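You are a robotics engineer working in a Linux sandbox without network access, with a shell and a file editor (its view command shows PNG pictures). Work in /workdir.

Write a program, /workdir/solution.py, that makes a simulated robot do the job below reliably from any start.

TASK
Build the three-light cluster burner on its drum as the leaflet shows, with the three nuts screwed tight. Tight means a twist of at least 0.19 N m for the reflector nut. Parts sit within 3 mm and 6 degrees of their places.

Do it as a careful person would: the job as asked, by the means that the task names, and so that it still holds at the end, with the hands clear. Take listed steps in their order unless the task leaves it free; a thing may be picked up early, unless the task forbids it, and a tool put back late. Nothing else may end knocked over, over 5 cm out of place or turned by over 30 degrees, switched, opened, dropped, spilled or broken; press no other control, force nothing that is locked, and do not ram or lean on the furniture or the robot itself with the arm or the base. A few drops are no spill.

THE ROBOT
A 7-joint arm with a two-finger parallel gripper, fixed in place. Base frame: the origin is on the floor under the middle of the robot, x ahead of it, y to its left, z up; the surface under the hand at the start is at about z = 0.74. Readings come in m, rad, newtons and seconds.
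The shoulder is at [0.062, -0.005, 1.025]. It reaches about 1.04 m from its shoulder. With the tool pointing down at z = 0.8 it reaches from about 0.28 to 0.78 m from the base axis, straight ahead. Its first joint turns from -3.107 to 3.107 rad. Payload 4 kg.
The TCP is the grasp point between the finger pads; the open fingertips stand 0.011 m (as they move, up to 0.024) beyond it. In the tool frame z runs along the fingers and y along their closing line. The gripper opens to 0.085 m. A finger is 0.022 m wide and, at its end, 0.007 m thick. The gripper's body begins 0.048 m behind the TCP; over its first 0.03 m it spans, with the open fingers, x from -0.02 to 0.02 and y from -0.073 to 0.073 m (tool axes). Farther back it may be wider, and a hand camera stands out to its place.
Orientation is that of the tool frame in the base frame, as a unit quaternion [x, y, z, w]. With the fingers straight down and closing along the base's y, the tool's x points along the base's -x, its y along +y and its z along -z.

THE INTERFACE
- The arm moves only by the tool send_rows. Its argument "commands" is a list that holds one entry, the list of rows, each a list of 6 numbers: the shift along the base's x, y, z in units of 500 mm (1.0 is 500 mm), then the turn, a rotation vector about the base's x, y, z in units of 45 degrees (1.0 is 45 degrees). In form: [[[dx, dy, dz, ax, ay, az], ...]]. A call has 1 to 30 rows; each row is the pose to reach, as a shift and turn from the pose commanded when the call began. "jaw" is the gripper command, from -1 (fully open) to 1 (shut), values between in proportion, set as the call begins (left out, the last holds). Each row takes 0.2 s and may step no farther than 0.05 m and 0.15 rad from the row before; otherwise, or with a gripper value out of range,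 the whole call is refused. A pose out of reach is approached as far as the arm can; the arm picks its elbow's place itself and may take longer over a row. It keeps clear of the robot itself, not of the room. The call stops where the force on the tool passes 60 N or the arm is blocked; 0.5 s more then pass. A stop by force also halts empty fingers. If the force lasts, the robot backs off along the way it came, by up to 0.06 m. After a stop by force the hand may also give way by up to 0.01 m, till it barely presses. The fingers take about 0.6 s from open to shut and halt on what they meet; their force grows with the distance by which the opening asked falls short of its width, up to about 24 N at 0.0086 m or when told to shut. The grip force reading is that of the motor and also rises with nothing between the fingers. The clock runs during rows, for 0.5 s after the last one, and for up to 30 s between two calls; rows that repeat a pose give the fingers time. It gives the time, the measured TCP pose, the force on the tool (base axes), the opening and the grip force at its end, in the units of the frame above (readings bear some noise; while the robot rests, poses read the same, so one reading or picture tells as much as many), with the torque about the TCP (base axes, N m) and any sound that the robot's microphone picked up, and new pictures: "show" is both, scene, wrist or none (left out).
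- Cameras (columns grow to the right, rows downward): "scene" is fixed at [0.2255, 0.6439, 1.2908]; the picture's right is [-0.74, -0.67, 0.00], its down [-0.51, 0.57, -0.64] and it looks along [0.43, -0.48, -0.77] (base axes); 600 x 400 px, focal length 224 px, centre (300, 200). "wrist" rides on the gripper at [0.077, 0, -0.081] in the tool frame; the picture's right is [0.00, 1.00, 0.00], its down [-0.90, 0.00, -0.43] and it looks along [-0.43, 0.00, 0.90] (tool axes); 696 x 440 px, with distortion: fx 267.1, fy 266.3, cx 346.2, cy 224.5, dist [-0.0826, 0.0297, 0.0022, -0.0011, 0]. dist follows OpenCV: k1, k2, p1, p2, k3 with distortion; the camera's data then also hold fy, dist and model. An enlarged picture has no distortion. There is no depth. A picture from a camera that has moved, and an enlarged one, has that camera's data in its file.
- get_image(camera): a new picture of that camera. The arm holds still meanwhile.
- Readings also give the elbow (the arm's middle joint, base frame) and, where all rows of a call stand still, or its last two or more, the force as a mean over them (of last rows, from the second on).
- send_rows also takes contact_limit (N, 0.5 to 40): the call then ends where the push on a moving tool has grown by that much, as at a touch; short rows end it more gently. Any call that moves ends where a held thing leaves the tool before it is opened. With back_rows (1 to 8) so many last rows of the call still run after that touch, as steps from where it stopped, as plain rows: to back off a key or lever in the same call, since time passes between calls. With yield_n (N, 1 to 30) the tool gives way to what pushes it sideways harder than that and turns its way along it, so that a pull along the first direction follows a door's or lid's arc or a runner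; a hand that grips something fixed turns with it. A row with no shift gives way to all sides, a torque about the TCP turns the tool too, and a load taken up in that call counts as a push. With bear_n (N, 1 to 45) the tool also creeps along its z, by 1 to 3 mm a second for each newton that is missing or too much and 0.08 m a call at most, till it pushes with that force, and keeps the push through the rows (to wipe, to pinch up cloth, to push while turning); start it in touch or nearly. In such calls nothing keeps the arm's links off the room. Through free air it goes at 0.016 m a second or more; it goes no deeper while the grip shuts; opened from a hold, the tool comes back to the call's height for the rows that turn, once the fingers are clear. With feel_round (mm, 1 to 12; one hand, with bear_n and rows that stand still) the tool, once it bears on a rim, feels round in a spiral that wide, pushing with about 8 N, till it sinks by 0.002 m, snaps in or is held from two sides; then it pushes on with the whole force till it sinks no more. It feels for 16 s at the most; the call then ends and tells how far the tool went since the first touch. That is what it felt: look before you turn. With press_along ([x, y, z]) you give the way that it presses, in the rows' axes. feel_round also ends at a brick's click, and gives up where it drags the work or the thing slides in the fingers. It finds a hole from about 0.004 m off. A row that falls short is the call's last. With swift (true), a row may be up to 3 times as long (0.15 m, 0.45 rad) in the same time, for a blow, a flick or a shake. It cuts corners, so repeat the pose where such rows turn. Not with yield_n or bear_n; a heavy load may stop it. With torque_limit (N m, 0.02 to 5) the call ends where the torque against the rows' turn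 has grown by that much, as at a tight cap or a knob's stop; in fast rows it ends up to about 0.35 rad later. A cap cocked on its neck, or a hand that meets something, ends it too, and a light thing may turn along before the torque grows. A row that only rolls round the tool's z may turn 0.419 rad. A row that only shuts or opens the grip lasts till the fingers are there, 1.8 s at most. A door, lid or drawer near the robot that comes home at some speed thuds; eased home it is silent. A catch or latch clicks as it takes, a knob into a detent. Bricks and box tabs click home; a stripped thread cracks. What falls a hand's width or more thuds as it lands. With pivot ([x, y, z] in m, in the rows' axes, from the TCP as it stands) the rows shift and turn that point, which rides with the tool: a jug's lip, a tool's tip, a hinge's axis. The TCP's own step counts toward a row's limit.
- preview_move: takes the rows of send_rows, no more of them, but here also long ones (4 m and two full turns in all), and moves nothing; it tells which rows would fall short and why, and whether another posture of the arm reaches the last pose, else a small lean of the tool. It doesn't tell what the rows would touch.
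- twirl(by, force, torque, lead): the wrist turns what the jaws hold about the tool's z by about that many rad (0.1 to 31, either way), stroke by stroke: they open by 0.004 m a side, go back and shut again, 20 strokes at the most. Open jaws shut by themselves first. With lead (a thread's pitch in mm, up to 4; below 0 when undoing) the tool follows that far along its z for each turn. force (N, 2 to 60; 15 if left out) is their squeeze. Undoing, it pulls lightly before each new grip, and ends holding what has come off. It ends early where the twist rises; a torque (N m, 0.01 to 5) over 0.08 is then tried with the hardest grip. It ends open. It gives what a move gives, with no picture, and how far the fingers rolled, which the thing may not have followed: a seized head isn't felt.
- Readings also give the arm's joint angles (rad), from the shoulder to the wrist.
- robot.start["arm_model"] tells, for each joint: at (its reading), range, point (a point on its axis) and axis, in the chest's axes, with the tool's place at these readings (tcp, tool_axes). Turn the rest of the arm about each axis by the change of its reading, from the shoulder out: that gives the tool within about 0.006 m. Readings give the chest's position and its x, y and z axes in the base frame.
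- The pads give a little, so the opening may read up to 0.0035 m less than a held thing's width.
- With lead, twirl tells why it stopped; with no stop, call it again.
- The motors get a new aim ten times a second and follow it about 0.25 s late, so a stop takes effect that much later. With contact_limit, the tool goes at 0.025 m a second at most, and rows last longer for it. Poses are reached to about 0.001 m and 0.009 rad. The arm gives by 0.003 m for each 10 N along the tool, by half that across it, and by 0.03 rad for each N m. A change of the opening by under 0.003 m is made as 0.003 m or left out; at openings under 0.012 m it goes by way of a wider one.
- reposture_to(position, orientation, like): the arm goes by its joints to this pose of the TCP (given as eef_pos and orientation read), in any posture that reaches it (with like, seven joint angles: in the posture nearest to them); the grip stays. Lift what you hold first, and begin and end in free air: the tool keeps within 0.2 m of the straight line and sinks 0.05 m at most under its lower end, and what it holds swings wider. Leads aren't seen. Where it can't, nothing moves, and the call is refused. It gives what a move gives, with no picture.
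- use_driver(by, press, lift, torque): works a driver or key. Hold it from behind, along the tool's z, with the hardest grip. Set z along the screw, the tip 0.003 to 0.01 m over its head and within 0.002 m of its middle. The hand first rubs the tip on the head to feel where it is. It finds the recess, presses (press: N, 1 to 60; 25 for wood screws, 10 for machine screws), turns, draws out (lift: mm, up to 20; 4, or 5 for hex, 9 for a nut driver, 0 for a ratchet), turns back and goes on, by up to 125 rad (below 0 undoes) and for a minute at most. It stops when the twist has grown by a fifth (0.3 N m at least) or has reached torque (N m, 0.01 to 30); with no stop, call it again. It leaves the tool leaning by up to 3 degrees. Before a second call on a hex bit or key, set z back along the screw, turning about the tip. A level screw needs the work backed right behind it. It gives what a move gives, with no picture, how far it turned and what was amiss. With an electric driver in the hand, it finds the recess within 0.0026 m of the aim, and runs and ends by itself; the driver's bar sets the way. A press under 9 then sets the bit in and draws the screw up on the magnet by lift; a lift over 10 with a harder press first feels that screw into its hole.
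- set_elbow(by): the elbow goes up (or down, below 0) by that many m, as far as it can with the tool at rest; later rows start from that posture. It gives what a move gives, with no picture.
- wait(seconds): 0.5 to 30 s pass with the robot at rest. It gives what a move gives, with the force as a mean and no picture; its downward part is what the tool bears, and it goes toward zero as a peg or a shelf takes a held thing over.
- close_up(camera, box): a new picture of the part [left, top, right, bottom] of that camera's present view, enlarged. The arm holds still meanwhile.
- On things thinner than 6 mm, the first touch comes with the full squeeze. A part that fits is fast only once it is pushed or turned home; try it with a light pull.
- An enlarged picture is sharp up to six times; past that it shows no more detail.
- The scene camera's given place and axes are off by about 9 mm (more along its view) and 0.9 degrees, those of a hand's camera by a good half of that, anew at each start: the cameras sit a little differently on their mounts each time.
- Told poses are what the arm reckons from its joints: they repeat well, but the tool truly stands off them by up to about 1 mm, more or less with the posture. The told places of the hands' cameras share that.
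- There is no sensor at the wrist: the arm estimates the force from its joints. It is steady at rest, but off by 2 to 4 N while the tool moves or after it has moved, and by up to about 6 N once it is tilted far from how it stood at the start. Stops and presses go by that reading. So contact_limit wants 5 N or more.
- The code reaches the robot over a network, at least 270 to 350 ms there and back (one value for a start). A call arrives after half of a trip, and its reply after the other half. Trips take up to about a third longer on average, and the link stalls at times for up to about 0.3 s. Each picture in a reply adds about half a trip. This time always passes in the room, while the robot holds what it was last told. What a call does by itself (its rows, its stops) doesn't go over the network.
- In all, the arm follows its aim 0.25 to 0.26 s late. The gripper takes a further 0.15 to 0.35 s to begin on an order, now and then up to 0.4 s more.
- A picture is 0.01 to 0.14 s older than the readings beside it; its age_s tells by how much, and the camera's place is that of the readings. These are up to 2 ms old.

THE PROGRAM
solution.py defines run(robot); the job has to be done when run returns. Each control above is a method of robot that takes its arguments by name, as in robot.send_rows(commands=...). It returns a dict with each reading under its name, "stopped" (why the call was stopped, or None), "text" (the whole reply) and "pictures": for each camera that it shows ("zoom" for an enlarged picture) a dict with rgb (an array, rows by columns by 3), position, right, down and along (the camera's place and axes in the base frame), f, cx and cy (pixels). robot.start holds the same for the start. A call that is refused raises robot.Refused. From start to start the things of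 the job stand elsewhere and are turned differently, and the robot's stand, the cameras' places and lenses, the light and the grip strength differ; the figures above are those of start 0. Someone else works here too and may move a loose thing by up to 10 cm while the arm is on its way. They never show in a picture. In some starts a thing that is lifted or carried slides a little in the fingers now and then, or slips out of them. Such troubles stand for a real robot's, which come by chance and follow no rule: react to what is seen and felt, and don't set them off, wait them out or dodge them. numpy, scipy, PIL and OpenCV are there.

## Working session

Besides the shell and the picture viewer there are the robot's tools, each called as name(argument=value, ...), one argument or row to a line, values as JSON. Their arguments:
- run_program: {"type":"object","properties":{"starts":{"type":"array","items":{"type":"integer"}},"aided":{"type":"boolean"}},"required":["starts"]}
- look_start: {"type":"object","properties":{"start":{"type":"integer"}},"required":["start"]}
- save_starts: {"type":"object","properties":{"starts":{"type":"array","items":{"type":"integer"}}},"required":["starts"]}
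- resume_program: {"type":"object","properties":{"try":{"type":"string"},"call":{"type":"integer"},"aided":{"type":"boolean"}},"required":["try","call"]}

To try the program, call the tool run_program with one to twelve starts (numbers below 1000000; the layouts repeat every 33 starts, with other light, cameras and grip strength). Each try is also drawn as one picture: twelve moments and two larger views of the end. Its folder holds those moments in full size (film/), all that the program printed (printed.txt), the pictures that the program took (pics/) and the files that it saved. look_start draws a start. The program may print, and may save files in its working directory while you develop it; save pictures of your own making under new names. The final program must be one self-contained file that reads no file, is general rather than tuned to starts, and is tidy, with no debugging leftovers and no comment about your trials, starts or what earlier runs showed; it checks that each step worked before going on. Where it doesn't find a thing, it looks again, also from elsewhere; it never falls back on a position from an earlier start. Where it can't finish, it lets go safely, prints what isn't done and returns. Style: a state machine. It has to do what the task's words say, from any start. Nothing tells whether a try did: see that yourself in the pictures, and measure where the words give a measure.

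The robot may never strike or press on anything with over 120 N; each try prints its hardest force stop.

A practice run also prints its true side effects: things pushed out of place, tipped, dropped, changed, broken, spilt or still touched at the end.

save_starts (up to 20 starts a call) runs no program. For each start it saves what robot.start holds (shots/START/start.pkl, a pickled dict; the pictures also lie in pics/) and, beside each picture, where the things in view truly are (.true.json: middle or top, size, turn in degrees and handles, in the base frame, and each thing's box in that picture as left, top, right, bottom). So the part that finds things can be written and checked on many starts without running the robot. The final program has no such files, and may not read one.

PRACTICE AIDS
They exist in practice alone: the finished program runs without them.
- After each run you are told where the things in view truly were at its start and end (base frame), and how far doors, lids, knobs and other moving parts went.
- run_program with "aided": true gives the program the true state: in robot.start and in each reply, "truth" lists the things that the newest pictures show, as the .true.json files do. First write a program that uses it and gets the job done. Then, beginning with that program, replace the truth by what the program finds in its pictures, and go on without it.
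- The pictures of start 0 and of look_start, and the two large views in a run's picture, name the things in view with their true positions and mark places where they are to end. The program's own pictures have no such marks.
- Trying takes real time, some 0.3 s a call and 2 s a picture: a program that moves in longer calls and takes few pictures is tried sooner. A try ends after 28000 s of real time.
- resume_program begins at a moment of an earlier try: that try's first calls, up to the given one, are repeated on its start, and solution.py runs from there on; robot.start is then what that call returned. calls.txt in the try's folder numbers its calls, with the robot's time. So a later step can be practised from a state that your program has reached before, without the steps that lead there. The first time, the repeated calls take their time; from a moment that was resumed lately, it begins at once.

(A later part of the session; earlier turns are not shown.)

run_program(
  starts=[40,51,44],
  aided=true,
)

```text
start 40: the program ran to its end; ended at 352 s after 149 calls; force stops 0; side effects: none; picture: runs/029_start40/film.png
truly, at the start (base frame, m): cluster drum middle [0.452, 0.369, 0.78], turned -84.0 degrees; spacer sleeve middle [0.351, 0.728, 0.76], turned 22.0 degrees; clay nozzle middle [0.466, 0.174, 0.766], turned -72.0 degrees; round mantle middle [0.388, 0.216, 0.77], turned -121.0 degrees; spacer sleeve middle [0.327, 0.687, 0.76], turned 123.0 degrees; clay nozzle middle [0.415, 0.078, 0.766], turned 22.0 degrees; round mantle middle [0.335, 0.046, 0.77], turned -60.0 degrees; spacer sleeve middle [0.36, 0.597, 0.76], turned -136.0 degrees; clay nozzle middle [0.379, 0.031, 0.766], turned 104.0 degrees; round mantle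 middle [0.573, 0.073, 0.77], turned 121.0 degrees; enamel reflector middle [0.512, 0.544, 0.762], turned 5.0 degrees; pilot tube middle [0.499, 0.723, 0.797], turned -84.0 degrees; reflector nut middle [0.31, 0.126, 0.756], turned -9.0 degrees; reflector nut middle [0.383, 0.137, 0.756], turned 8.0 degrees; reflector nut middle [0.44, -0.004, 0.756], turned -39.0 degrees; cluster burner parts board middle [0.445, 0.12, 0.745], turned -90.0 degrees
truly, at the end (base frame, m): cluster drum middle [0.452, 0.369, 0.78], turned -84.0 degrees; spacer sleeve middle [0.351, 0.728, 0.76], turned 22.0 degrees; clay nozzle middle [0.43, 0.327, 0.828], turned -68.0 degrees; spacer sleeve middle [0.327, 0.687, 0.76], turned 123.0 degrees; clay nozzle middle [0.495, 0.373, 0.828], turned 52.0 degrees; spacer sleeve middle [0.36, 0.597, 0.76], turned -136.0 degrees; clay nozzle middle [0.422, 0.406, 0.828], turned 146.0 degrees; round mantle middle [0.573, 0.073, 0.77], turned 121.0 degrees; enamel reflector middle [0.512, 0.544, 0.762], turned 5.0 degrees; pilot tube middle [0.499, 0.723, 0.797], turned -84.0 degrees; reflector nut middle [0.31, 0.126, 0.756], turned -9.0 degrees; reflector nut middle [0.44, -0.004, 0.756], turned -39.0 degrees; cluster burner parts board middle [0.445, 0.12, 0.745], turned -90.0 degrees; cluster burner parts board middle [0.469, 0.625, 0.757], turned -84.0 degrees; cluster burner leaflet middle [0.799, 0.25, 0.873], turned -70.0 degrees
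stage 0 seen tilt 0.0
stage 1 seen tilt 93.74614897803413
true [([0.521, 0.195, 0.766], 180), ([0.415, 0.078, 0.766], 0), ([0.379, 0.031, 0.766], 0)]
nozzle: a nozzle was put down for now

start 51: the program ran to its end; ended at 380 s after 154 calls; force stops 0; side effects: none; picture: runs/029_start51/film.png
truly, at the start (base frame, m): cluster drum middle [0.535, 0.43, 0.78], turned 54.0 degrees; spacer sleeve middle [0.468, 0.809, 0.76], turned -77.0 degrees; clay nozzle middle [0.537, 0.195, 0.766], turned 7.0 degrees; round mantle middle [0.374, 0.1, 0.77], turned 178.0 degrees; spacer sleeve middle [0.379, 0.584, 0.76], turned 60.0 degrees; clay nozzle middle [0.493, 0.134, 0.766], turned -145.0 degrees; round mantle middle [0.448, 0.2, 0.77], turned 17.0 degrees; spacer sleeve middle [0.358, 0.811, 0.76], turned 3.0 degrees; clay nozzle middle [0.419, 0.05, 0.766], turned -9.0 degrees; round mantle middle [0.541, 0.063, 0.77], turned -20.0 degrees; enamel reflector middle [0.535, 0.65, 0.762], turned -90.0 degrees; pilot tube middle [0.535, 0.785, 0.797], turned -90.0 degrees; reflector nut middle [0.376, 0.155, 0.756], turned 81.0 degrees; reflector nut middle [0.38, 0.198, 0.756], turned 83.0 degrees; reflector nut middle [0.441, 0.144, 0.756], turned 110.0 degrees; cluster burner parts board middle [0.495, 0.17, 0.745], turned -90.0 degrees
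truly, at the end (base frame, m): cluster drum middle [0.535, 0.43, 0.78], turned 54.0 degrees; spacer sleeve middle [0.468, 0.809, 0.76], turned -77.0 degrees; clay nozzle middle [0.5, 0.456, 0.828], turned 31.0 degrees; round mantle middle [0.374, 0.1, 0.77], turned 178.0 degrees; spacer sleeve middle [0.379, 0.584, 0.76], turned 60.0 degrees; clay nozzle middle [0.533, 0.383, 0.828], turned -36.0 degrees; round mantle middle [0.448, 0.2, 0.77], turned 17.0 degrees; spacer sleeve middle [0.358, 0.811, 0.76], turned 3.0 degrees; clay nozzle middle [0.58, 0.448, 0.828], turned 28.0 degrees; round mantle middle [0.541, 0.063, 0.77], turned -20.0 degrees; enamel reflector middle [0.535, 0.65, 0.762], turned -90.0 degrees; pilot tube middle [0.535, 0.785, 0.797], turned -90.0 degrees; reflector nut middle [0.376, 0.155, 0.756], turned 81.0 degrees; reflector nut middle [0.38, 0.198, 0.756], turned 83.0 degrees; reflector nut middle [0.441, 0.144, 0.756], turned 110.0 degrees; cluster burner parts board middle [0.495, 0.17, 0.745], turned -90.0 degrees
stage 0 seen tilt 0.0
stage 1 seen tilt 93.95147130859668
true [([0.537, 0.195, 0.766], 0), ([0.42, 0.27, 0.766], 180), ([0.419, 0.05, 0.766], 0)]
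solution.py:1859: RuntimeWarning: invalid value encountered in arccos
  R.p('   observe %.0fs'%(_tm.process_time()-t0),'gone',len([t for t in old if t not in f.world.loose]),[(t.kind.name[:6],np.round(t.middle*1e3).astype(int).tolist(),'' if t.pose.axis[2]>0.99 else 'tilt%.0f'%np.degrees(np.arccos(t.pose.axis[2])),round(float(t.score),2),'' if t.sure else '?') for t in new],wanted and new and _mm(min((t.middle-wanted.middle for t in new),key=np.linalg.norm)))
nozzle: a nozzle was put down for now

start 44: the program ran to its end; ended at 387 s after 158 calls; force stops 0; side effects: none; picture: runs/029_start44/film.png
truly, at the start (base frame, m): cluster drum middle [0.598, 0.376, 0.78], turned -21.0 degrees; spacer sleeve middle [0.576, 0.748, 0.76], turned 173.0 degrees; clay nozzle middle [0.498, -0.008, 0.766], turned 160.0 degrees; round mantle middle [0.359, -0.044, 0.753], turned -68.0 degrees; spacer sleeve middle [0.428, 0.608, 0.76], turned -166.0 degrees; clay nozzle middle [0.425, 0.221, 0.766], turned 103.0 degrees; round mantle middle [0.625, 0.146, 0.77], turned 0.0 degrees; spacer sleeve middle [0.511, 0.647, 0.76], turned -153.0 degrees; clay nozzle middle [0.477, 0.126, 0.766], turned -161.0 degrees; round mantle middle [0.665, -0.011, 0.77], turned -128.0 degrees; enamel reflector middle [0.613, 0.581, 0.762], turned -10.0 degrees; pilot tube middle [0.615, 0.74, 0.797], turned -94.0 degrees; reflector nut middle [0.419, 0.085, 0.756], turned -91.0 degrees; reflector nut middle [0.56, 0.165, 0.756], turned -176.0 degrees; reflector nut middle [0.462, 0.18, 0.756], turned 33.0 degrees
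truly, at the end (base frame, m): cluster drum middle [0.598, 0.376, 0.78], turned -21.0 degrees; spacer sleeve middle [0.576, 0.748, 0.76], turned 173.0 degrees; clay nozzle middle [0.552, 0.366, 0.828], turned -99.0 degrees; round mantle middle [0.359, -0.044, 0.753], turned -68.0 degrees; spacer sleeve middle [0.428, 0.608, 0.76], turned -166.0 degrees; clay nozzle middle [0.627, 0.338, 0.828], turned 101.0 degrees; round mantle middle [0.625, 0.146, 0.77], turned -1.0 degrees; spacer sleeve middle [0.511, 0.647, 0.76], turned -153.0 degrees; clay nozzle middle [0.613, 0.417, 0.828], turned -140.0 degrees; round mantle middle [0.665, -0.011, 0.77], turned -128.0 degrees; enamel reflector middle [0.613, 0.581, 0.762], turned -10.0 degrees; pilot tube middle [0.615, 0.74, 0.797], turned -94.0 degrees; reflector nut middle [0.56, 0.165, 0.756], turned -176.0 degrees; cluster burner parts board middle [0.545, 0.12, 0.745], turned -90.0 degrees; cluster burner parts board middle [0.568, 0.648, 0.757], turned -94.0 degrees; cluster burner leaflet middle [0.897, 0.423, 0.873], turned -92.0 degrees
stage 0 seen tilt 0.0
stage 1 seen tilt 93.92674625880473
true [([0.494, 0.021, 0.766], 180), ([0.425, 0.221, 0.766], 0), ([0.477, 0.126, 0.766], 0)]
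nozzle: a nozzle was put down for now
```

```bash
cd /workdir && cat src/b_shapes.py src/c_vision.py src/e_arm.py
```

```text
# ---------------------------------------------------------------- shapes

class Turned:
    """A solid of revolution. Its outline runs up the outside and down the bore."""

    GRID = 0.1

    def __init__(self, outline, at=(0, 0, 0), hollow=False):
        o = np.array(outline, float)
        self.at = np.array(at, float)
        self.hollow = hollow
        self.outline = o * MM
        self.solid = np.zeros((int(o[:, 1].max() / self.GRID) + 3, int(o[:, 0].max() / self.GRID) + 3), np.uint8)
        cv2.fillPoly(self.solid, [np.round(o / self.GRID + [0, 1]).astype(np.int32)], 1)
        along = unit(np.roll(o, -1, 0) - o)
        outward = np.c_[along[:, 1], -along[:, 0]] * (-1 if hollow else 1)
        rings, walls = [], []
        for i, (r, h) in enumerate(o):
            if r > 0:
                a = np.linspace(0, 2 * np.pi, int(26 + r), endpoint=False)
                faces = [n[0] * heading(a) + n[1] * UP for n in (outward[i], outward[i - 1])]
                rings.append(np.c_[r * heading(a) * MM + h * MM * UP + self.at, heading(a + np.pi / 2), *faces])
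            step = o[(i + 1) % len(o)] - o[i]
            if not hollow and step[1] > 1.4:
                count = int(np.linalg.norm(step) / 1.4)
                for share in (np.arange(count) + 0.5) / count:
                    walls.append([*(o[i] + share * step) * MM, *outward[i]])
        points, tangents, self.face_above, self.face_below = np.hsplit(np.vstack(rings), 4)
        self.rings = np.c_[points, tangents, unit(self.face_above + self.face_below)]
        self.sharp = (self.face_above * self.face_below).sum(1) < 0.87
        self.walls = np.array(walls).reshape(-1, 4)

    def contains(self, points):
        q = (points - self.at) / (self.GRID * MM)
        r = np.minimum(np.hypot(q[..., 0], q[..., 1]) + 0.5, self.solid.shape[1] - 1).astype(int)
        h = np.clip(q[..., 2] + 1.5, 0, self.solid.shape[0] - 1).astype(int)
        return self.solid[h, r] > 0

    def slices(self):
        """Rows of (point on the axis, radius) that cover the body."""
        radii = [np.flatnonzero(row)[-1] if row.any() else None for row in self.solid]
        bands = []
        for h, r in ((h, r) for h, r in enumerate(radii) if r is not None):
            if not bands or h - bands[-1][0] > 70 or abs(r - bands[-1][2]) > 20:
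                bands.append([h, h, r])
            bands[-1][1:] = h, max(r, bands[-1][2])
        return np.array([[*self.at + (h - 1) * self.GRID * MM * UP, r * self.GRID * MM] for _, h, r in bands])

    def edges(self, eye):
        """Rows of (point, tangent, outward normal): the sharp rings, and the contour seen from eye."""
        sight = eye - self.rings[:, :3]
        rows = [self.rings[self.sharp | ((sight * self.face_above).sum(1) * (sight * self.face_below).sum(1) < 0)]]
        e = eye - self.at
        r, h, nr, nh = self.walls.T
        cosine = (r - nh * (e[2] - h) / nr) / max(np.hypot(e[0], e[1]), 1e-6)
        r, h, nr, nh, cosine = (v[np.abs(cosine) < 0.97, None] for v in (r, h, nr, nh, cosine))
        for side in (-1, 1):
            out = heading(np.arctan2(e[1], e[0]) + side * np.arccos(cosine[:, 0]))
            rows.append(np.c_[r * out + h * UP + self.at, nr * UP - nh * out, nr * out + nh * UP])
        return np.vstack(rows)


class Shape:
    """Turned bodies joined into one rigid thing; hollow bodies are holes through it."""

    def __init__(self, *bodies):
        self.bodies = bodies
        self.height = max(b.outline[:, 1].max() for b in bodies)
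        self.radius = bodies[0].outline[:, 0].max()
        self.slices = np.vstack([b.slices() for b in bodies if not b.hollow])

    def contains(self, points):
        inside = np.zeros(points.shape[:-1], bool)
        for body in self.bodies:
            inside = inside & ~body.contains(points) if body.hollow else inside | body.contains(points)
        return inside

    def edges(self, eye):
        return np.vstack([b.edges(eye) for b in self.bodies])


POSTS = 0.046 * heading(THIRDS)
THIRD_OF_A_TURN = [turn(angle * UP) for angle in np.radians(np.arange(-60, 60, 3))]
POST = [(3.1, 34), (6.2, 34), (6.2, 66.7), (5.3, 68.5), (5.3, 80.1), (4.4, 81), (3.1, 81)]
DRUM = Shape(Turned([(0, 0), (73.9, 0), (73.9, 9.8), (71, 12.6), (59, 12.6), (59, 34), (7.5, 34), (6.3, 32.8),
                     (6.3, 22), (0, 22)]), *[Turned(POST, at) for at in POSTS])
SLEEVE = Shape(Turned([(6.7, 1), (7.65, 0), (9.6, 0), (10, 0.5), (10, 19.5), (9.6, 20), (7.65, 20), (6.7, 19)]))
REFLECTOR = Shape(Turned([(7.1, 0), (70, 0), (70, 3), (68.5, 4), (10.5, 4), (10.5, 24), (7.9, 24), (7.1, 23)]),
                  *[Turned([(0, 0), (6.7, 0), (6.7, 4), (0, 4)], at, hollow=True) for at in POSTS])
NUT = Shape(Turned([(6.6, 0.7), (7.15, 0), (12.2, 0), (13, 0.8), (13, 11.2), (12.2, 12), (7.15, 12), (6.6, 11.3)]))
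PILOT = Shape(Turned([(0, 0), (5, 0), (5.9, 1), (5.9, 74), (9, 74), (9, 88.4), (8.3, 90.4), (6.8, 92.1),
                      (3.5, 93.7), (0, 94)]))
HOLDER = Shape(Turned([(7.7, 0), (14, 0), (14, 24), (7.7, 24)]))
PILOT_IN_HOLDER = Shape(*HOLDER.bodies, *PILOT.bodies)
NOZZLE = Shape(Turned([(5.6, 1), (6.5, 0), (8.6, 0), (9, 0.4), (9, 13.7), (6.8, 16.8), (6.8, 20.1), (8, 22), (8, 31),
                       (7.1, 32), (4.5, 32), (3.2, 30), (3.2, 13), (5.6, 13)]))
MANTLE = Shape(Turned([(8.4, 1), (9.4, 0), (13.5, 0), (14, 0.5), (14, 12.9), (13.4, 13.4), (11.1, 13.4),
                       (11.4, 15.5), (12.5, 19.7), (12.6, 27.4), (11.1, 31.5), (9.6, 34.8), (7, 37.6), (4, 39.2),
                       (0, 40), (0, 11), (8.4, 11)]))


# ---------------------------------------------------------------- pictures and the edge fit

RAY_STEPS = 0.4 * MM * 1.105 ** np.arange(60)
FINGER_STEPS = np.arange(0.07, 0.15, 0.002)
DIRECTIONS = heading(np.arange(12) * np.pi / 12)[:, :2]
CHANCE = 0.25           # what modelled edges score where they do not belong


def told_pose(picture):
    """Where the robot says that the camera was."""
    axes = np.array([picture["right"], picture["down"], picture["along"]]).T
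    return Pose(picture["position"], Rotation.from_matrix(axes).as_matrix())


def fingertip(opening):
    """How far the fingertips stand beyond the TCP."""
    return np.sqrt(0.057 ** 2 - (opening / 2 - 0.005) ** 2) - 0.0324


def clarity(xx, xy, yy, nx, ny):
    """0 to 1: how clearly an edge runs across the normal (nx, ny), given the products of the colour slopes."""
    across = np.maximum(xx * nx * nx + 2 * xy * nx * ny + yy * ny * ny, 0)
    clear = np.maximum(np.sqrt(across) - 1.5 * np.sqrt(np.maximum(xx + yy - across, 0)) - 0.5, 0)
    return clear / (clear + 6)


class Fingers:
    """The gripper as a thing that hides others, in the tool's frame."""

    def __init__(self, opening):
        self.half, self.tip = opening / 2, fingertip(opening)

    def contains(self, points):
        x, out, back = np.abs(points[..., 0]), np.abs(points[..., 1]) - self.half, self.tip - points[..., 2]
        return (out > 0.0008) & (out < 0.009 + 0.5 * back) & (back > -0.001) & (x < 0.0125)


class View:
    """An undistorted picture of the hand camera, with its colour gradients."""

    def __init__(self, picture, opening, in_tool, mount, distance):
        self.rgb = picture["rgb"]
        self.scale = picture["f"] / distance
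        self.f, self.centre = picture["f"], np.array([picture["cx"], picture["cy"]])
        self.size = np.array(self.rgb.shape[1::-1])
        self.told = told_pose(picture)
        self.camera = self.told @ mount
        self.tool = self.told @ in_tool.inverse()
        self.fingers = Fingers(opening)

    def logarithms(self):
        return cv2.GaussianBlur(np.log(self.rgb.astype(np.float32) + 25), (0, 0), 0.9)

    def tones(self):
        """Brightness, which counts little, and two colour differences."""
        return self.logarithms() @ np.float32([[0.1, 0.1, 0.1], [1, -1, 0], [0.5, 0.5, -1]]).T

    def tensor(self):
        """The products xx, xy and yy of the colour slopes."""
        smooth = self.logarithms() * 15
        gx, gy = cv2.Sobel(smooth, -1, 1, 0), cv2.Sobel(smooth, -1, 0, 1)
        return np.dstack([(gx * gx).sum(-1), (gx * gy).sum(-1), (gy * gy).sum(-1)])

    def remounted(self, mount):
        self.camera = self.told @ mount
        return self

    def pixel(self, in_camera):
        return self.centre + self.f * in_camera[..., :2] / np.maximum(in_camera[..., 2:], 1e-3)

    def project(self, points):
        return self.pixel(self.camera.local(points))

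    def shows(self, pixels, margin=2):
        return np.all((pixels > margin) & (pixels < self.size - 1 - margin), -1)

    def on_level(self, pixels, z):
        """Where the rays through these pixels meet the level z."""
        rays = np.concatenate([(pixels - self.centre) / self.f, np.ones_like(pixels[..., :1])], -1) @ self.camera.R.T
        return self.camera.p + rays * ((z - self.camera.p[2]) / np.minimum(rays[..., 2:], -1e-3))

    def sample(self, image, pixels):
        return cv2.remap(image, pixels.astype(np.float32), None, cv2.INTER_LINEAR)

    def edge_strength(self, pixels, normals):
        return clarity(*np.moveaxis(self.sample(self.tensor, pixels), -1, 0), normals[..., 0], normals[..., 1])

    def responses(self):
        """The edge strength near every pixel, for each of the DIRECTIONS."""
        near = np.ones((2 * int(0.4 * MM * self.scale) + 1,) * 2)
        maps = (clarity(*cv2.split(self.tensor), float(x), float(y)) for x, y in DIRECTIONS)
        return np.stack([np.pad(cv2.dilate(m, near)[1:-1, 1:-1], 1) for m in maps])

    def behind_fingers(self, points):
        eye = self.tool.local(self.camera.p)
        sight = self.tool.local(points) - eye
        shares = np.minimum(FINGER_STEPS / np.linalg.norm(sight, axis=1, keepdims=True), 1)
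        return self.fingers.contains(eye + shares[..., None] * sight[:, None]).any(1)

    def visible_edges(self, shape, pose, others=(), fingers=True):
        """Points and tangents, in the shape's frame, of its edges that this view shows."""
        eye = pose.local(self.camera.p)
        rows = shape.edges(eye)
        rows = rows[self.shows(self.project(pose.apply(rows[:, :3])))]
        start = rows[:, :3] + 0.25 * MM * rows[:, 6:]
        rays = start[:, None] + unit(eye - start)[:, None] * RAY_STEPS[:, None]
        hidden = shape.contains(rays).any(1)
        rows, rays = rows[~hidden], pose.apply(rays[~hidden])
        hidden = self.behind_fingers(rays[:, 0]) & fingers
        for other, place in others:
            hidden |= other.contains(place.local(rays)).any(1)
        return rows[~hidden, :3], rows[~hidden, 3:6]

    def outline(self, in_camera, points, tangents):
        """Pixels and unit normals of edge points of a shape that stands at in_camera."""
        pixels = self.pixel(in_camera.apply(points))
        along = unit(self.pixel(in_camera.apply(points + 1e-4 * tangents)) - pixels)
        return pixels, np.c_[-along[:, 1], along[:, 0]]

    def support(self, pose, points, tangents):
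        """0 to 1: how well the picture bears out these edges of a shape at this pose."""
        if len(points) < 20:
            return 0.0
        pixels, normals = self.outline(self.camera.inverse() @ pose, points, tangents)
        slack = max(0.7, 0.15 * MM * self.f / np.linalg.norm(pose.p - self.camera.p))
        across = pixels[:, None] + np.linspace(-slack, slack, 5)[:, None] * normals[:, None]
        return float(self.edge_strength(across, normals[:, None]).max(1).mean())


def solve_edges(sightings, place, spread, reach):
    """Finds the parameters x for which modelled edges lie on the pictures' edges.

    sightings: (view, points, tangents); place(x): the shape's pose in each view's camera;
    spread: how far each parameter may be expected from zero; reach: search width in metres.
    """
    spread = np.asarray(spread, float)
    x = np.zeros(len(spread))
    for width in (reach, reach / 3):
        poses = place(x)
        nudged = [place(x + 1e-5 * e) for e in np.eye(len(x))]
        blocks = []
        for k, (view, points, tangents) in enumerate(sightings):
            if len(points) < 8:
                continue
            pixels, normals = view.outline(poses[k], points, tangents)
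            span = max(width * view.f / np.linalg.norm(poses[k].p), 3.0)
            offsets = np.arange(-np.ceil(span), np.ceil(span) + 0.25, 0.5)
            s = view.edge_strength(pixels[:, None] + offsets[:, None] * normals[:, None], normals[:, None])
            left, middle, right = s[:, :-2], s[:, 1:-1], s[:, 2:]
            peaks = np.where((middle > left) & (middle >= right), middle, 0)
            where = offsets[1:-1] + 0.25 * np.clip((left - right) / np.minimum(left + right - 2 * middle, -1e-6), -1, 1)
            slope = np.stack([((view.pixel(n[k].apply(points)) - pixels) * normals).sum(1) for n in nudged], 1) / 1e-5
            blocks.append((peaks ** 2, where, slope * spread, span))
        step = np.zeros(len(x))
        for share in np.geomspace(0.5, 0.12, 9):
            lhs, rhs = np.eye(len(x)), -x / spread
            for peaks, where, slope, span in blocks:
                sigma = max(share * span, 0.8)
                near = peaks * np.exp(-0.5 * ((where - (slope @ step)[:, None]) / sigma) ** 2)
                total = near.sum(1)
                weight = total / (total + 0.08) / (sigma ** 2 * 4)
                lhs = lhs + slope.T @ (slope * weight[:, None])
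                rhs = rhs + slope.T @ (weight * (near * where).sum(1) / (total + 1e-9))
            step = np.linalg.solve(lhs, rhs)
        x = x + step * spread
    return x


def support(view, shape, pose, others=()):
    return view.support(pose, *view.visible_edges(shape, pose, others))


def slide(view, shape, pose, shifts, others=()):
    """Scores the shape at each of these shifts from its pose."""
    points, tangents = view.visible_edges(shape, pose, others)
    if len(points) < 20:
        return np.zeros(len(shifts))
    keep = slice(None, None, max(1, len(points) // 110))
    pixels, normals = view.outline(view.camera.inverse() @ pose, points[keep], tangents[keep])
    middle = pose.apply(points.mean(0))
    strides = [1, view.size[0]]
    cells = np.rint(pixels).astype(int) @ strides + np.abs(normals @ DIRECTIONS.T).argmax(1) * view.size.prod()
    offsets = np.rint(view.project(middle + shifts) - view.project(middle)).astype(int) @ strides
    return view.responses.take(cells[:, None] + offsets, mode="clip").mean(0)


def weighed(score, share):
    """A score for the edges in view, if they are only this share of what should be seen."""
    return CHANCE + (score - CHANCE) * min(share, 1.0)


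def slide_near(view, shape, pose, shifts, usual):
    """As slide, but in true perspective, for a thing close to the camera that usually shows so many edge points."""
    points, tangents = view.visible_edges(shape, pose)
    if len(points) < 20:
        return np.zeros(len(shifts))
    keep = slice(None, None, max(1, len(points) // 110))
    normals = view.outline(view.camera.inverse() @ pose, points[keep], tangents[keep])[1]
    u, v = np.rint(view.project(pose.apply(points[keep]) + shifts[:, None])).astype(int).clip(0, view.size - 1).T
    directions = np.abs(normals @ DIRECTIONS.T).argmax(1)
    return weighed(view.responses[directions[:, None], v, u].mean(0), len(points) / usual)


def peaks_of(scores):
    """The indices of the local maxima among scores on a square grid, the highest first."""
    square = np.float32(scores).reshape(round(len(scores) ** 0.5), -1)
    peaks = np.flatnonzero(square == cv2.dilate(square, np.ones((7, 7))))
    return peaks[np.argsort(-scores[peaks])]


def grid(half, step, axes=np.eye(3)[:2]):
    ticks = np.arange(-round(half / step), round(half / step) + 1) * step
    return np.stack(np.meshgrid(ticks, ticks), -1).reshape(-1, 2) @ np.asarray(axes)


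def fit(views, shape, pose, spread, reach=1.5 * MM, frame=np.eye(3), others=()):
    """Refines a pose. spread: expected error along and about the axes of frame."""
    middle = pose.apply(UP * shape.height / 2)

    def moved(x):
        return pose.turned(turn(frame @ x[3:]), middle).shifted(frame @ x[:3])

    sightings = [(v, *v.visible_edges(shape, pose, others)) for v in views]
    inward = [v.camera.inverse() for v in views]
    return moved(solve_edges(sightings, lambda x: [i @ moved(x) for i in inward], np.maximum(spread, 1e-7), reach))


# ---------------------------------------------------------------- the arm

FULL_OPENING = 0.085
NEAREST = 0.255         # the least distance from shoulder to wrist


def tool_axes(yaw, tilt):
    """Fingers closing level, the camera's side toward yaw, the fingers leaning that way by tilt."""
    return turn(yaw * UP) @ turn([0, -tilt, 0]) @ np.diag([1.0, -1.0, -1.0])


def wrap(angle):
    return (angle + np.pi) % (2 * np.pi) - np.pi


class Arm:
    """Motion, grip and pictures, with a model of what the arm can reach."""

    def __init__(self, robot):
        self.robot = robot
        self.reading = robot.start
        self.aim = self.pose
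        self.lens = robot.start["pictures"]["wrist"]
        self.camera = self.pose.inverse() @ told_pose(self.lens)    # in the tool's frame, as told
        self.mount = Pose()                                         # how it truly sits there
        model = robot.start["arm_model"]
        chest = Pose(robot.start["chest position"], np.array(robot.start["chest axes"]).T)
        joints = chest.apply(model["point"])
        self.shoulder = np.array([joints[0][0], joints[0][1], joints[1][2]])
        self.upper = np.linalg.norm(joints[3] - joints[1])
        self.fore = np.linalg.norm(joints[5] - joints[3])
        self.hand = np.linalg.norm(chest.apply(model["tcp"]) - joints[5])

    @property
    def pose(self):
        return Pose(self.reading["eef_pos"], Rotation.from_quat(self.reading["orientation"]).as_matrix())

    @property
    def opening(self):
        return self.reading["opening"]

    def bearing(self, point):
        return float(np.arctan2(point[1] - self.shoulder[1], point[0] - self.shoulder[0]))

    def wrist(self, pose):
        return pose.p - self.hand * pose.axis

    @property
    def tangled(self):
        """Whether the wrist has flipped over or wound up, or the elbow has swung far aside."""
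        joints = np.abs(self.reading["joint angles"])
        reach = unit(self.wrist(self.pose) - self.shoulder)
        bend = np.cross(reach, self.reading["elbow"] - self.shoulder)
        return joints[4] > 1.9 or joints[6] > 2.8 or angle_between(bend, np.cross(reach, UP)) > 0.8

    def posture(self, pose):
        """The seven joint angles, elbow up, that reach this pose; None if it is out of easy reach."""
        w = self.wrist(pose) - self.shoulder
        d = np.linalg.norm(w)
        if not NEAREST < d < self.upper + self.fore - 0.002:
            return None
        q1 = np.arctan2(w[1], w[0])
        q4 = np.pi - np.arccos((self.upper ** 2 + self.fore ** 2 - d * d) / (2 * self.upper * self.fore))
        q2 = np.arccos(w[2] / d) - np.arccos((self.upper ** 2 + d * d - self.fore ** 2) / (2 * self.upper * d))
        forearm = turn(q1 * UP) @ turn([0, q2 + q4, 0])
        a, q6, b = Rotation.from_matrix(forearm.T @ pose.R @ np.diag([-1.0, -1.0, 1.0])).as_euler("ZYZ")
        if abs(a) > 2.2:
            a, q6, b = wrap(a + np.pi), -q6, wrap(b + np.pi)
        if abs(q6) > 1.97 or abs(b) > 2.75:
            return None
        return np.array([q1, q2, 0.0, q4, -a, q6, -b])

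    def stretch(self, pose):
        """How much farther the wrist could go from the shoulder."""
        return self.upper + self.fore - np.linalg.norm(self.wrist(pose) - self.shoulder)

    def within_reach(self, pose):
        """The pose, drawn in or pushed out as far as the arm's length demands."""
        w = self.wrist(pose) - self.shoulder
        limits = np.sqrt(np.maximum(np.array([NEAREST, self.upper + self.fore - 0.002]) ** 2 - w[2] ** 2, 0))
        out = np.hypot(w[0], w[1])
        return pose.shifted(unit(w * [1, 1, 0]) * (np.clip(out, *limits) - out))

    def note(self, reply):
        self.reading = reply
        self.aim = self.pose
        return reply

    def send(self, poses, **options):
        """Runs the poses as rows. Tells whether all of them were carried out."""
        for first in range(0, len(poses), 30):
            batch = poses[first:first + 30]
            rows = [[float(x) for x in (*(q.p - self.aim.p) / 0.5, *turn_of(q.R @ self.aim.R.T) / (np.pi / 4))]
                    for q in batch]
            try:
                reply = self.note(self.robot.send_rows(commands=[rows], **options))
            except self.robot.Refused:
                return False
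            if reply["stopped"] or "out of reach" in reply["text"]:
                return False
            self.aim = batch[-1].toward(self.pose, 0.5)
        return True

    def between(self, start, goal, share):
        """A pose on the straight way, turning so that the wrist never winds past its end."""
        yaws = [np.arctan2(q.R[0, 1], -q.R[1, 1]) for q in (start, goal)]
        yaws = [self.bearing(q.p) + wrap(yaw - self.bearing(q.p)) for q, yaw in zip((start, goal), yaws)]
        a, b = (Pose(q.p, turn(-yaw * UP) @ q.R) for q, yaw in zip((start, goal), yaws))
        level = a.toward(b, share)
        return self.within_reach(Pose(level.p, turn((yaws[0] + share * (yaws[1] - yaws[0])) * UP) @ level.R))

    def path(self, start, goal, step=0.045):
        """Rows from start to goal, with a soft start and end."""
        samples = [self.between(start, goal, s) for s in np.linspace(0, 1, 9)]
        count = 8 * max(max(np.linalg.norm(b.p - a.p) / step, np.linalg.norm(turn_of(b.R @ a.R.T)) / 0.13)
                        for a, b in itertools.pairwise(samples))
        speeds = np.r_[0.5, np.ones(int(np.ceil(max(count - 1, 0)))), 0.5]
        return [self.between(start, goal, s) for s in np.cumsum(speeds) / speeds.sum()]

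    def jaw(self, opening):
        return float(np.clip(1 - 2 * opening / FULL_OPENING, -1, 1))

    def move(self, *goals, step=0.045, opening=None, **options):
        poses, start = [], self.aim
        for goal in goals:
            poses += self.path(start, goal, step)
            start = goal
        if opening is not None:
            options["jaw"] = self.jaw(opening)
        return self.send(poses + poses[-1:], **options)

    def settle(self, pose):
        """Comes to rest at a pose close by, as exactly as the arm can."""
        for _ in range(3):
            self.aim = self.pose
            if not self.move(pose, step=0.02) or np.linalg.norm(self.pose.p - pose.p) < 0.0003:
                break
        return np.linalg.norm(self.pose.p - pose.p) < 0.002

    def grip(self, opening):
        self.send([self.aim], jaw=self.jaw(opening))

    def twirl(self, **options):
        """Turns what is between the fingers. Tells whether the twist rose to the torque, and the turn per stroke."""
        reply = self.note(self.robot.twirl(**options))
        return "twist" in (reply["stopped"] or ""), reply.get("fingers rolled", 0.0) / max(reply.get("strokes", 0), 1)

    def reposture(self, pose):
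        """Goes to the pose by the joints, with the elbow up."""
        posture = self.posture(pose)
        try:
            self.note(self.robot.reposture_to(
                position=[float(x) for x in pose.p], like=None if posture is None else [float(x) for x in posture],
                orientation=[float(x) for x in Rotation.from_matrix(pose.R).as_quat()]))
        except self.robot.Refused:
            return False
        return np.linalg.norm(self.pose.p - pose.p) < 0.005

    def vantage(self, point, height, tilt=0.25, side=0.0):
        """A pose this high over the point, from which it is seen clear of the fingers; near the tilt and side asked."""
        options = [(t, s) for t in np.arange(-0.5, 1.1, 0.05) for s in side + np.arange(-3, 4) * 0.2]
        for t, s in sorted(options, key=lambda o: abs(o[0] - tilt) + abs(o[1] - side)):
            camera = Pose(R=tool_axes(self.bearing(point) + s, t)) @ self.camera
            ray = camera.R @ [0, -0.22, 1]
            pose = Pose(point - camera.p + ray * (height + camera.p[2]) / ray[2], camera.R @ self.camera.R.T)
            if self.posture(pose) is not None and self.stretch(pose) > 0.015:
                return pose
        return None

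    def look(self, point, half):
        """An enlarged picture that spans half to either side of the point, up and down."""
        lens = self.lens
        size = np.array(lens["rgb"].shape[1::-1], float)
        q = (self.pose @ self.camera @ self.mount).local(point)
        extent = size * np.clip(lens["f"] * half / max(q[2], 0.02) / size[1], 1 / 12, 0.48)
        middle = np.array([lens["cx"], lens["cy"]]) + lens["f"] * q[:2] / max(q[2], 0.02)
        middle = np.clip(middle, extent, size - extent)
        reply = self.robot.close_up(camera="wrist", box=[float(x) for x in (*middle - extent, *middle + extent)])
        picture = reply["pictures"]["zoom"]
        self.camera = self.camera.toward(self.pose.inverse() @ told_pose(picture), 0.1)     # averages out the noise
        return View(picture, self.opening, self.camera, self.mount, max(q[2], 0.02))
```

```bash
cd /workdir && cat src/g_see.py src/h_find.py
```

```text
# ---------------------------------------------------------------- measuring things

def adjust(views, shape, mount, drum, reach):
    """Adjusts the camera's mounting and the drum's pose together."""
    def adjusted(x):
        return mount @ Pose(x[:3], turn(x[3:6])), Pose(drum.p + x[6:9], turn(x[9] * UP) @ drum.R)

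    def place(x):
        new_mount, new_drum = adjusted(x)
        return [(v.told @ new_mount).inverse() @ new_drum for v in views]

    sightings = [(v, *v.remounted(mount).visible_edges(shape, drum)) for v in views]
    spread = [0.006, 0.006, 0.010, 0.015, 0.015, 0.015, 0.01, 0.01, 0.002, 0.1]
    return adjusted(solve_edges(sightings, place, spread, reach))


def drum_rating(views, mount, drum):
    return float(np.mean([support(v.remounted(mount), DRUM, drum) for v in views]))


def calibrate(views, place):
    """Finds the camera's mounting and the pose of the bare drum near place. Gives (mount, drum)."""
    results = []
    for depth in (0.0, -0.013, 0.013):
        mount, drum = Pose([0, 0, depth]), Pose(place)
        for reach in (0.012, 0.006, 0.003):
            mount, drum = adjust(views, Shape(DRUM.bodies[0]), mount, drum, reach)
        drum = max((drum @ Pose(R=R) for R in THIRD_OF_A_TURN), key=lambda d: drum_rating(views, mount, d))
        for reach in (0.004, 0.002, 0.001, 0.001):
            mount, drum = adjust(views, DRUM, mount, drum, reach)
        results.append((mount, drum))
    return max(results, key=lambda r: drum_rating(views, *r))


def locate_burner(view, world, drum, others=(), reach=3 * MM):
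    """Measures the drum near this pose, by its own edges and those of the parts on it. Gives (pose, support)."""
    items, rows = world.burner(drum), []
    for shape, pose in items:
        points, tangents = view.visible_edges(shape, pose, [i for i in items if i[1] is not pose] + list(others))
        on_drum = drum.inverse() @ pose
        rows.append(np.c_[on_drum.apply(points), tangents @ on_drum.R.T])
    points, tangents = np.hsplit(np.vstack(rows), 2)
    inward = view.camera.inverse()
    for width in (reach, 1 * MM):
        def moved(x, drum=drum):
            return Pose(drum.p + [x[0], x[1], 0], turn(x[2] * UP) @ drum.R)

        spread = [width, width, 0.015]
        drum = moved(solve_edges([(view, points, tangents)], lambda x: [inward @ moved(x)], spread, width))
    return drum, view.support(drum, points, tangents)


def height_on_seat(view, world, seat):
    """Measures how far a part stands above its seat. Gives (height, support), or None if it is hidden."""
    shape, home = seat.kind.shape, world.seated(seat)
    others = [(DRUM, world.drum)] + [(s.kind.shape, world.seated(s)) for s in world.seats if s.filled and s is not seat]
    if len(view.visible_edges(shape, home, others)[0]) < 45:
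        return None
    heights = np.r_[-0.002:0.006:0.0005, 0.006:seat.kind.entry - seat.kind.seat + 0.001:0.001]
    best = max(heights, key=lambda h: support(view, shape, home.shifted(h * UP), others))
    pose = fit([view], shape, home.shifted(best * UP), [0.3 * MM, 0.3 * MM, 1 * MM, 0.005, 0.005, 0], others=others)
    return pose.p[2] - home.p[2], support(view, shape, pose, others)


def locate_held(view, kind, held):
    """Measures how a part sits in the fingers, though it may have slid or tipped. Gives (held, support)."""
    shape, tool = kind.shape, view.tool
    expected, grip = tool @ held, tool.apply([0, 0, fingertip(kind.width) - PAD])
    usual = max(len(view.visible_edges(shape, expected)[0]), 20)

    def doubt(pose, shifts=0.0):
        """What is taken off the score of a pose for being far from the expected one."""
        moved = pose.apply(expected.local(grip)) + shifts - grip
        return 6.0 * np.linalg.norm(moved, axis=-1) + 0.15 * angle_between(pose.axis, expected.axis)

    def refined(pose):
        for reach in (1.2 * MM, 0.7 * MM):
            spread = [reach, reach / 2, reach, 0.02, 0.04, 0.05 * (shape is REFLECTOR)]
            pose = fit([view], shape, pose, spread, reach, tool.R)
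        points, tangents = view.visible_edges(shape, pose)
        between = Planner.touch(kind, tool.inverse() @ pose) > 0.001
        return pose, weighed(view.support(pose, points, tangents), len(points) / usual) * between

    tips = np.radians(np.r_[-75:-30:5, -30:31:2, 35:76:5])
    starts = [expected.turned(turn(tip * tool.R[:, 1]), grip) for tip in tips]
    starts += [expected @ Pose(R=R) for R in THIRD_OF_A_TURN if shape is REFLECTOR]
    shifts, guesses = grid(0.012, 0.6 * MM, tool.R.T[[0, 2]]), []
    for start in starts:
        scores = slide_near(view, shape, start, shifts, usual) - doubt(start, shifts)
        guesses += [(scores[i], start.shifted(shifts[i])) for i in peaks_of(scores)[:3]]
    guesses = [expected] + [pose for _, pose in sorted(guesses, key=lambda g: -g[0])[:12]]
    pose, score = max(map(refined, guesses), key=lambda f: f[1] - doubt(f[0]))
    return tool.inverse() @ pose, score


# ---------------------------------------------------------------- finding things

POSSIBLE, LIKELY, CERTAIN = 0.43, 0.62, 0.74     # scores of a recognised thing
CELL = 0.002
PLAN_CORNER = np.array([0.0, -0.5])
PLAN_CELLS = (520, 820)


def plan_view(views, z):
    """The table from above, as colours at the level z; each cell from the view that has it nearest its middle."""
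    cells = np.stack(np.meshgrid(*map(np.arange, PLAN_CELLS), indexing="ij"), -1) * CELL + PLAN_CORNER
    points = np.dstack([cells, np.full(PLAN_CELLS, z)])
    colours, best = np.zeros(points.shape, np.float32), np.zeros(PLAN_CELLS)
    for view in views:
        pixels = view.project(points)
        inside = np.minimum(pixels, view.size - 1 - pixels).min(-1)
        better = inside > best
        colours[better] = view.sample(cv2.GaussianBlur(view.rgb, (0, 0), 1.2), pixels)[better]
        best[better] = inside[better]
    return colours


def bright_discs(views, z, radius):
    """Places at the level z that look most like a light disc of this radius, the best first."""
    red = plan_view(views, z)[..., 0]
    light = cv2.GaussianBlur(np.log(red + 25), (0, 0), 1.5)
    slopes = np.array(np.gradient(light)) * cv2.erode(np.float32(red > 0), np.ones((9, 9)))
    slopes /= np.hypot(*slopes) + 0.03
    reach = int(radius / CELL) + 6
    offsets = np.mgrid[-reach:reach + 1, -reach:reach + 1] * CELL
    r = np.hypot(*offsets) + 1e-9
    ring = np.exp(-0.5 * ((r - radius) / 0.003) ** 2)
    match = sum(cv2.filter2D(s, -1, -o / r * ring / ring.sum()) for s, o in zip(slopes, offsets))
    peaks = np.argwhere((match == cv2.dilate(match, np.ones((31, 31)))) & (match > 0.2))
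    return [np.r_[cell * CELL + PLAN_CORNER, z] for cell in sorted(peaks, key=lambda c: -match[tuple(c)])[:3]]


def find_boards(views, table):
    """The boards that the parts lie on: patches that are greener than the table."""
    colours = plan_view(views, table + BOARD_HEIGHT)
    seen = colours[..., 0] > 0
    tint = np.log((colours[..., 1] + 5) / (colours[..., 0] + 5))
    green = cv2.morphologyEx(np.uint8(seen & (tint > np.median(tint[seen]) + 0.09)), cv2.MORPH_OPEN, np.ones((3, 3)))
    green = cv2.morphologyEx(green, cv2.MORPH_CLOSE, np.ones((15, 15)))
    boards = []
    for outline in cv2.findContours(green, cv2.RETR_EXTERNAL, cv2.CHAIN_APPROX_NONE)[0]:
        if cv2.contourArea(outline) * CELL ** 2 > 0.015:
            centre, size, angle = cv2.minAreaRect(np.ascontiguousarray(outline[..., ::-1]))
            pose = Pose(np.r_[np.array(centre) * CELL + PLAN_CORNER, table + BOARD_HEIGHT], turn(np.radians(angle) * UP))
            boards.append(Board(pose, np.array(size) * CELL / 2 + BOARD_RIM))
    return boards


def busy_spots(view):
    """Pixels where edges run in all directions, as they do on a small part and not along a rim; the busiest first."""
    power = view.tensor[..., :1] + view.tensor[..., 2:]
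    xx, xy, yy = cv2.split(cv2.GaussianBlur(view.tensor / (power + 100), (0, 0), 0.007 * view.scale))
    busy = ((xx + yy) / 2 - np.hypot((xx - yy) / 2, xy)) * view.scale / 1500
    peaks = np.argwhere((busy == cv2.dilate(busy, np.ones((2 * int(0.007 * view.scale) + 1,) * 2))) & (busy > 0.07))
    return [p[::-1] for p in sorted(peaks, key=lambda p: -busy[tuple(p)])]


def silhouette(view, shape, pose):
    mask = np.zeros(view.rgb.shape[:2], np.uint8)
    ring = heading(np.linspace(0, 2 * np.pi, 24, endpoint=False))
    for body in shape.bodies:
        circles = view.project(pose.apply(body.outline[:, :1, None] * ring + body.outline[:, 1:, None] * UP + body.at))
        for pair in zip(circles, circles[1:]):
            cv2.fillConvexPoly(mask, cv2.convexHull(np.round(np.vstack(pair).clip(-9999, 9999)).astype(np.int32)), 1)
    return mask > 0


def distinctness(view, mask):
    """0 to 1: how much of the masked area has colours that are not found just round it."""
    away = cv2.distanceTransform(np.uint8(~mask), cv2.DIST_L2, 3) / view.scale
    inner, outer = view.tones[mask], view.tones[(away > 0.0025) & (away < 0.008)]
    if min(len(inner), len(outer)) < 50:
        return 0.0
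    inner, outer = (a[np.linspace(0, len(a) - 1, 300).astype(int)] for a in (inner, outer))
    nearest = np.sort(np.linalg.norm(inner[:, None] - outer, axis=-1), 1)[:, 3]
    return float(np.mean(np.clip(nearest / 0.06 - 0.5, 0, 1)))


class Finder:
    """Recognises the loose things in one view."""

    def __init__(self, view, world, held=()):
        self.view, self.world = view, world
        self.screens = world.burner() + list(held)

    def ways_to_rest(self, kind, point, standing):
        """The (rotation, level) in which a part could be near the point: standing, or else lying or leaning."""
        world, margin = self.world, kind.shape.radius + 0.02
        off = world.off_boards(point)
        levels = [world.table] * int(off > -0.02) + [world.table + BOARD_HEIGHT] * int(off < 0.02)
        if standing:
            return [(tipped(0.0, tilt), level) for tilt in kind.standing for level in levels]
        yaws = np.radians(np.arange(0, 180 if kind.either_way else 360, 15)) if kind.lying else []
        ways = [(tipped(yaw, kind.lying), level) for yaw in yaws for level in levels]
        for board in (b for b in world.boards if -0.02 < b.outside(point) < margin):
            local = board.pose.local(point)[:2]
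            out = board.pose.R[:, :2] @ (np.sign(local) * (np.abs(local) > board.half - 0.02))
            ways += [(tipped(np.arctan2(out[1], out[0]) + side, tilt), world.table)
                     for tilt in kind.leaning for side in (-0.6, 0, 0.6)]
        return ways

    def rested(self, thing, pose):
        """The pose, moved along the camera's ray until the thing touches its level."""
        ray = pose.apply(UP * thing.kind.shape.height / 2) - self.view.camera.p
        return pose.shifted(-ray * thing.float_height(pose) / ray[2])

    def could_rest(self, thing):
        """Whether it is borne by what it is said to rest on, without being sunk into a board."""
        world, top = self.world, self.world.table + BOARD_HEIGHT
        if thing.level > top - 0.005:
            return world.off_boards(thing.middle) < 0.004
        points = thing.pose.apply(part_points(thing.kind.shape))
        sunk = np.minimum(-world.off_boards(points), top - points[:, 2]).max()
        leans = 0.2 < abs(thing.pose.axis[2]) < 0.999
        return world.off_boards(thing.middle) > -0.003 and sunk < 0.004 and not (leans and sunk < -0.008)

    def slid(self, thing, search):
        shifts = grid(search, 0.9 * MM)
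        scores = slide(self.view, thing.shape, thing.pose, shifts)
        return replace(thing, pose=thing.pose.shifted(shifts[np.argmax(scores)]), score=scores.max())

    def guesses(self, pixel, kind, standing):
        """The best few roughly fitted parts of this kind at the pixel."""
        point, found = self.view.on_level(pixel, self.world.table + 0.02), []
        height = kind.shape.height
        anchors = [height / 2] if height < 0.03 else [0.011, height - 0.011]
        for (R, level), anchor in itertools.product(self.ways_to_rest(kind, point, standing), anchors):
            thing = Thing(kind, Pose(point - anchor * R[:, 2], R), level)
            thing.pose = self.rested(thing, thing.pose)
            at = thing.pose.apply(anchor * UP)
            thing.pose = thing.pose.shifted(self.view.on_level(pixel, at[2]) - at)
            found.append(self.slid(thing, 0.017))
        return sorted((t for t in found if t.score > CHANCE and self.could_rest(t)), key=lambda t: -t.score)[:4]

    def measured(self, thing):
        """The thing fitted to the picture, with its score and the amount of evidence for it."""
        view, shape, pose = self.view, thing.shape, thing.pose
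        if shape is REFLECTOR:
            pose = max((pose @ Pose(R=R) for R in THIRD_OF_A_TURN), key=lambda q: support(view, shape, q))
        frame = turn(np.arctan2(pose.axis[1], pose.axis[0]) * UP)
        for reach in (2 * MM, 1 * MM):
            if thing.stands:
                spread = [reach, reach, 0, 0, 0, 0.05 * (shape is REFLECTOR)]
            else:
                spread = [reach, reach, 0, 0, 0.02 if abs(pose.axis[2]) < 0.15 else 0.15, 0.12]
            pose = self.rested(thing, fit([view], shape, pose, spread, reach, frame, self.screens))
        thing = replace(thing, pose=pose, score=0.0, evidence=0.0)
        if self.in_sight(thing, 0.55) and self.could_rest(thing):
            points, tangents = view.visible_edges(shape, pose, self.screens)
            borne_out = view.support(pose, points, tangents)
            distinct = 0.4 + 0.6 * distinctness(view, silhouette(view, shape, pose))
            thing.score, thing.evidence = borne_out * distinct, (borne_out - 0.35) * distinct * len(points) ** 0.5
        return thing

    def in_sight(self, thing, share, others=(), margin=0.0):
        """Whether it lies within the picture by this margin, with at least this share of its edges unhidden."""
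        view, shape, pose = self.view, thing.shape, thing.pose
        edges = view.project(pose.apply(shape.edges(pose.local(view.camera.p))[:, :3]))
        if view.shows(edges, 2 + margin * view.scale).mean() < (share if shape is REFLECTOR else 0.98):
            return False
        whole = view.visible_edges(shape, pose, fingers=False)[0]
        return len(view.visible_edges(shape, pose, self.screens + list(others))[0]) >= share * len(whole)

    def identify(self, pixel, kinds):
        found = []
        for standing in (True, False):
            if max((t.score for t in found), default=0) < CERTAIN:
                guesses = sorted((t for kind in kinds for t in self.guesses(pixel, kind, standing)), key=lambda t: -t.score)
                found += [self.measured(t) for t in guesses[:12]]
        return found

    def observe(self, wanted=None):
        """Brings the world's loose things up to date: the wanted one and all in plain sight are recognised afresh."""
        view, world = self.view, self.world
        seen = [t for t in world.loose if t is wanted or self.in_sight(t, 0.8, [
            (o.shape, o.pose) for o in world.loose if o is not t and gap_xy(o.middle, t.middle) < 0.1], 0.003)]
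        kinds = [kind for kind in ORDER if world.wanted(kind)] + [t.kind for t in world.loose if t.kind is HOLDERS]
        world.loose = [t for t in world.loose if t not in seen]
        taken = np.zeros(view.rgb.shape[:2], bool)
        for item in self.screens + [(t.shape, t.pose) for t in world.loose]:
            taken |= silhouette(view, *item)
        found, explained = [], taken.copy()

        def consider(things):
            found.extend(things)
            for t in (t for t in things if t.score > CERTAIN):
                explained[silhouette(view, t.shape, t.pose)] = True

        upended = [replace(t, pose=flipped(t.kind, t.pose)) for t in seen if t.stands and 180 in t.kind.standing]
        consider([self.measured(self.slid(t, 0.005)) for t in seen + upended])
        near = int(0.004 * view.scale)
        for u, v in busy_spots(view):
            if view.shows(np.array([u, v]), near) and not explained[v - near:v + near, u - near:u + near].any():
                consider(self.identify(np.array([u, v], float), kinds))
        for thing in sorted((t for t in found if t.score > POSSIBLE), key=lambda t: -t.evidence):
            mask = silhouette(view, thing.shape, thing.pose)
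            if taken[mask].mean() < 0.25:
                taken |= mask
                again = any(t.is_like(thing) for t in seen)
                thing.sure = again or (thing.score > LIKELY and (bool(wanted) or world.off_boards(thing.middle) < 0.05))
                world.loose.append(thing)
```

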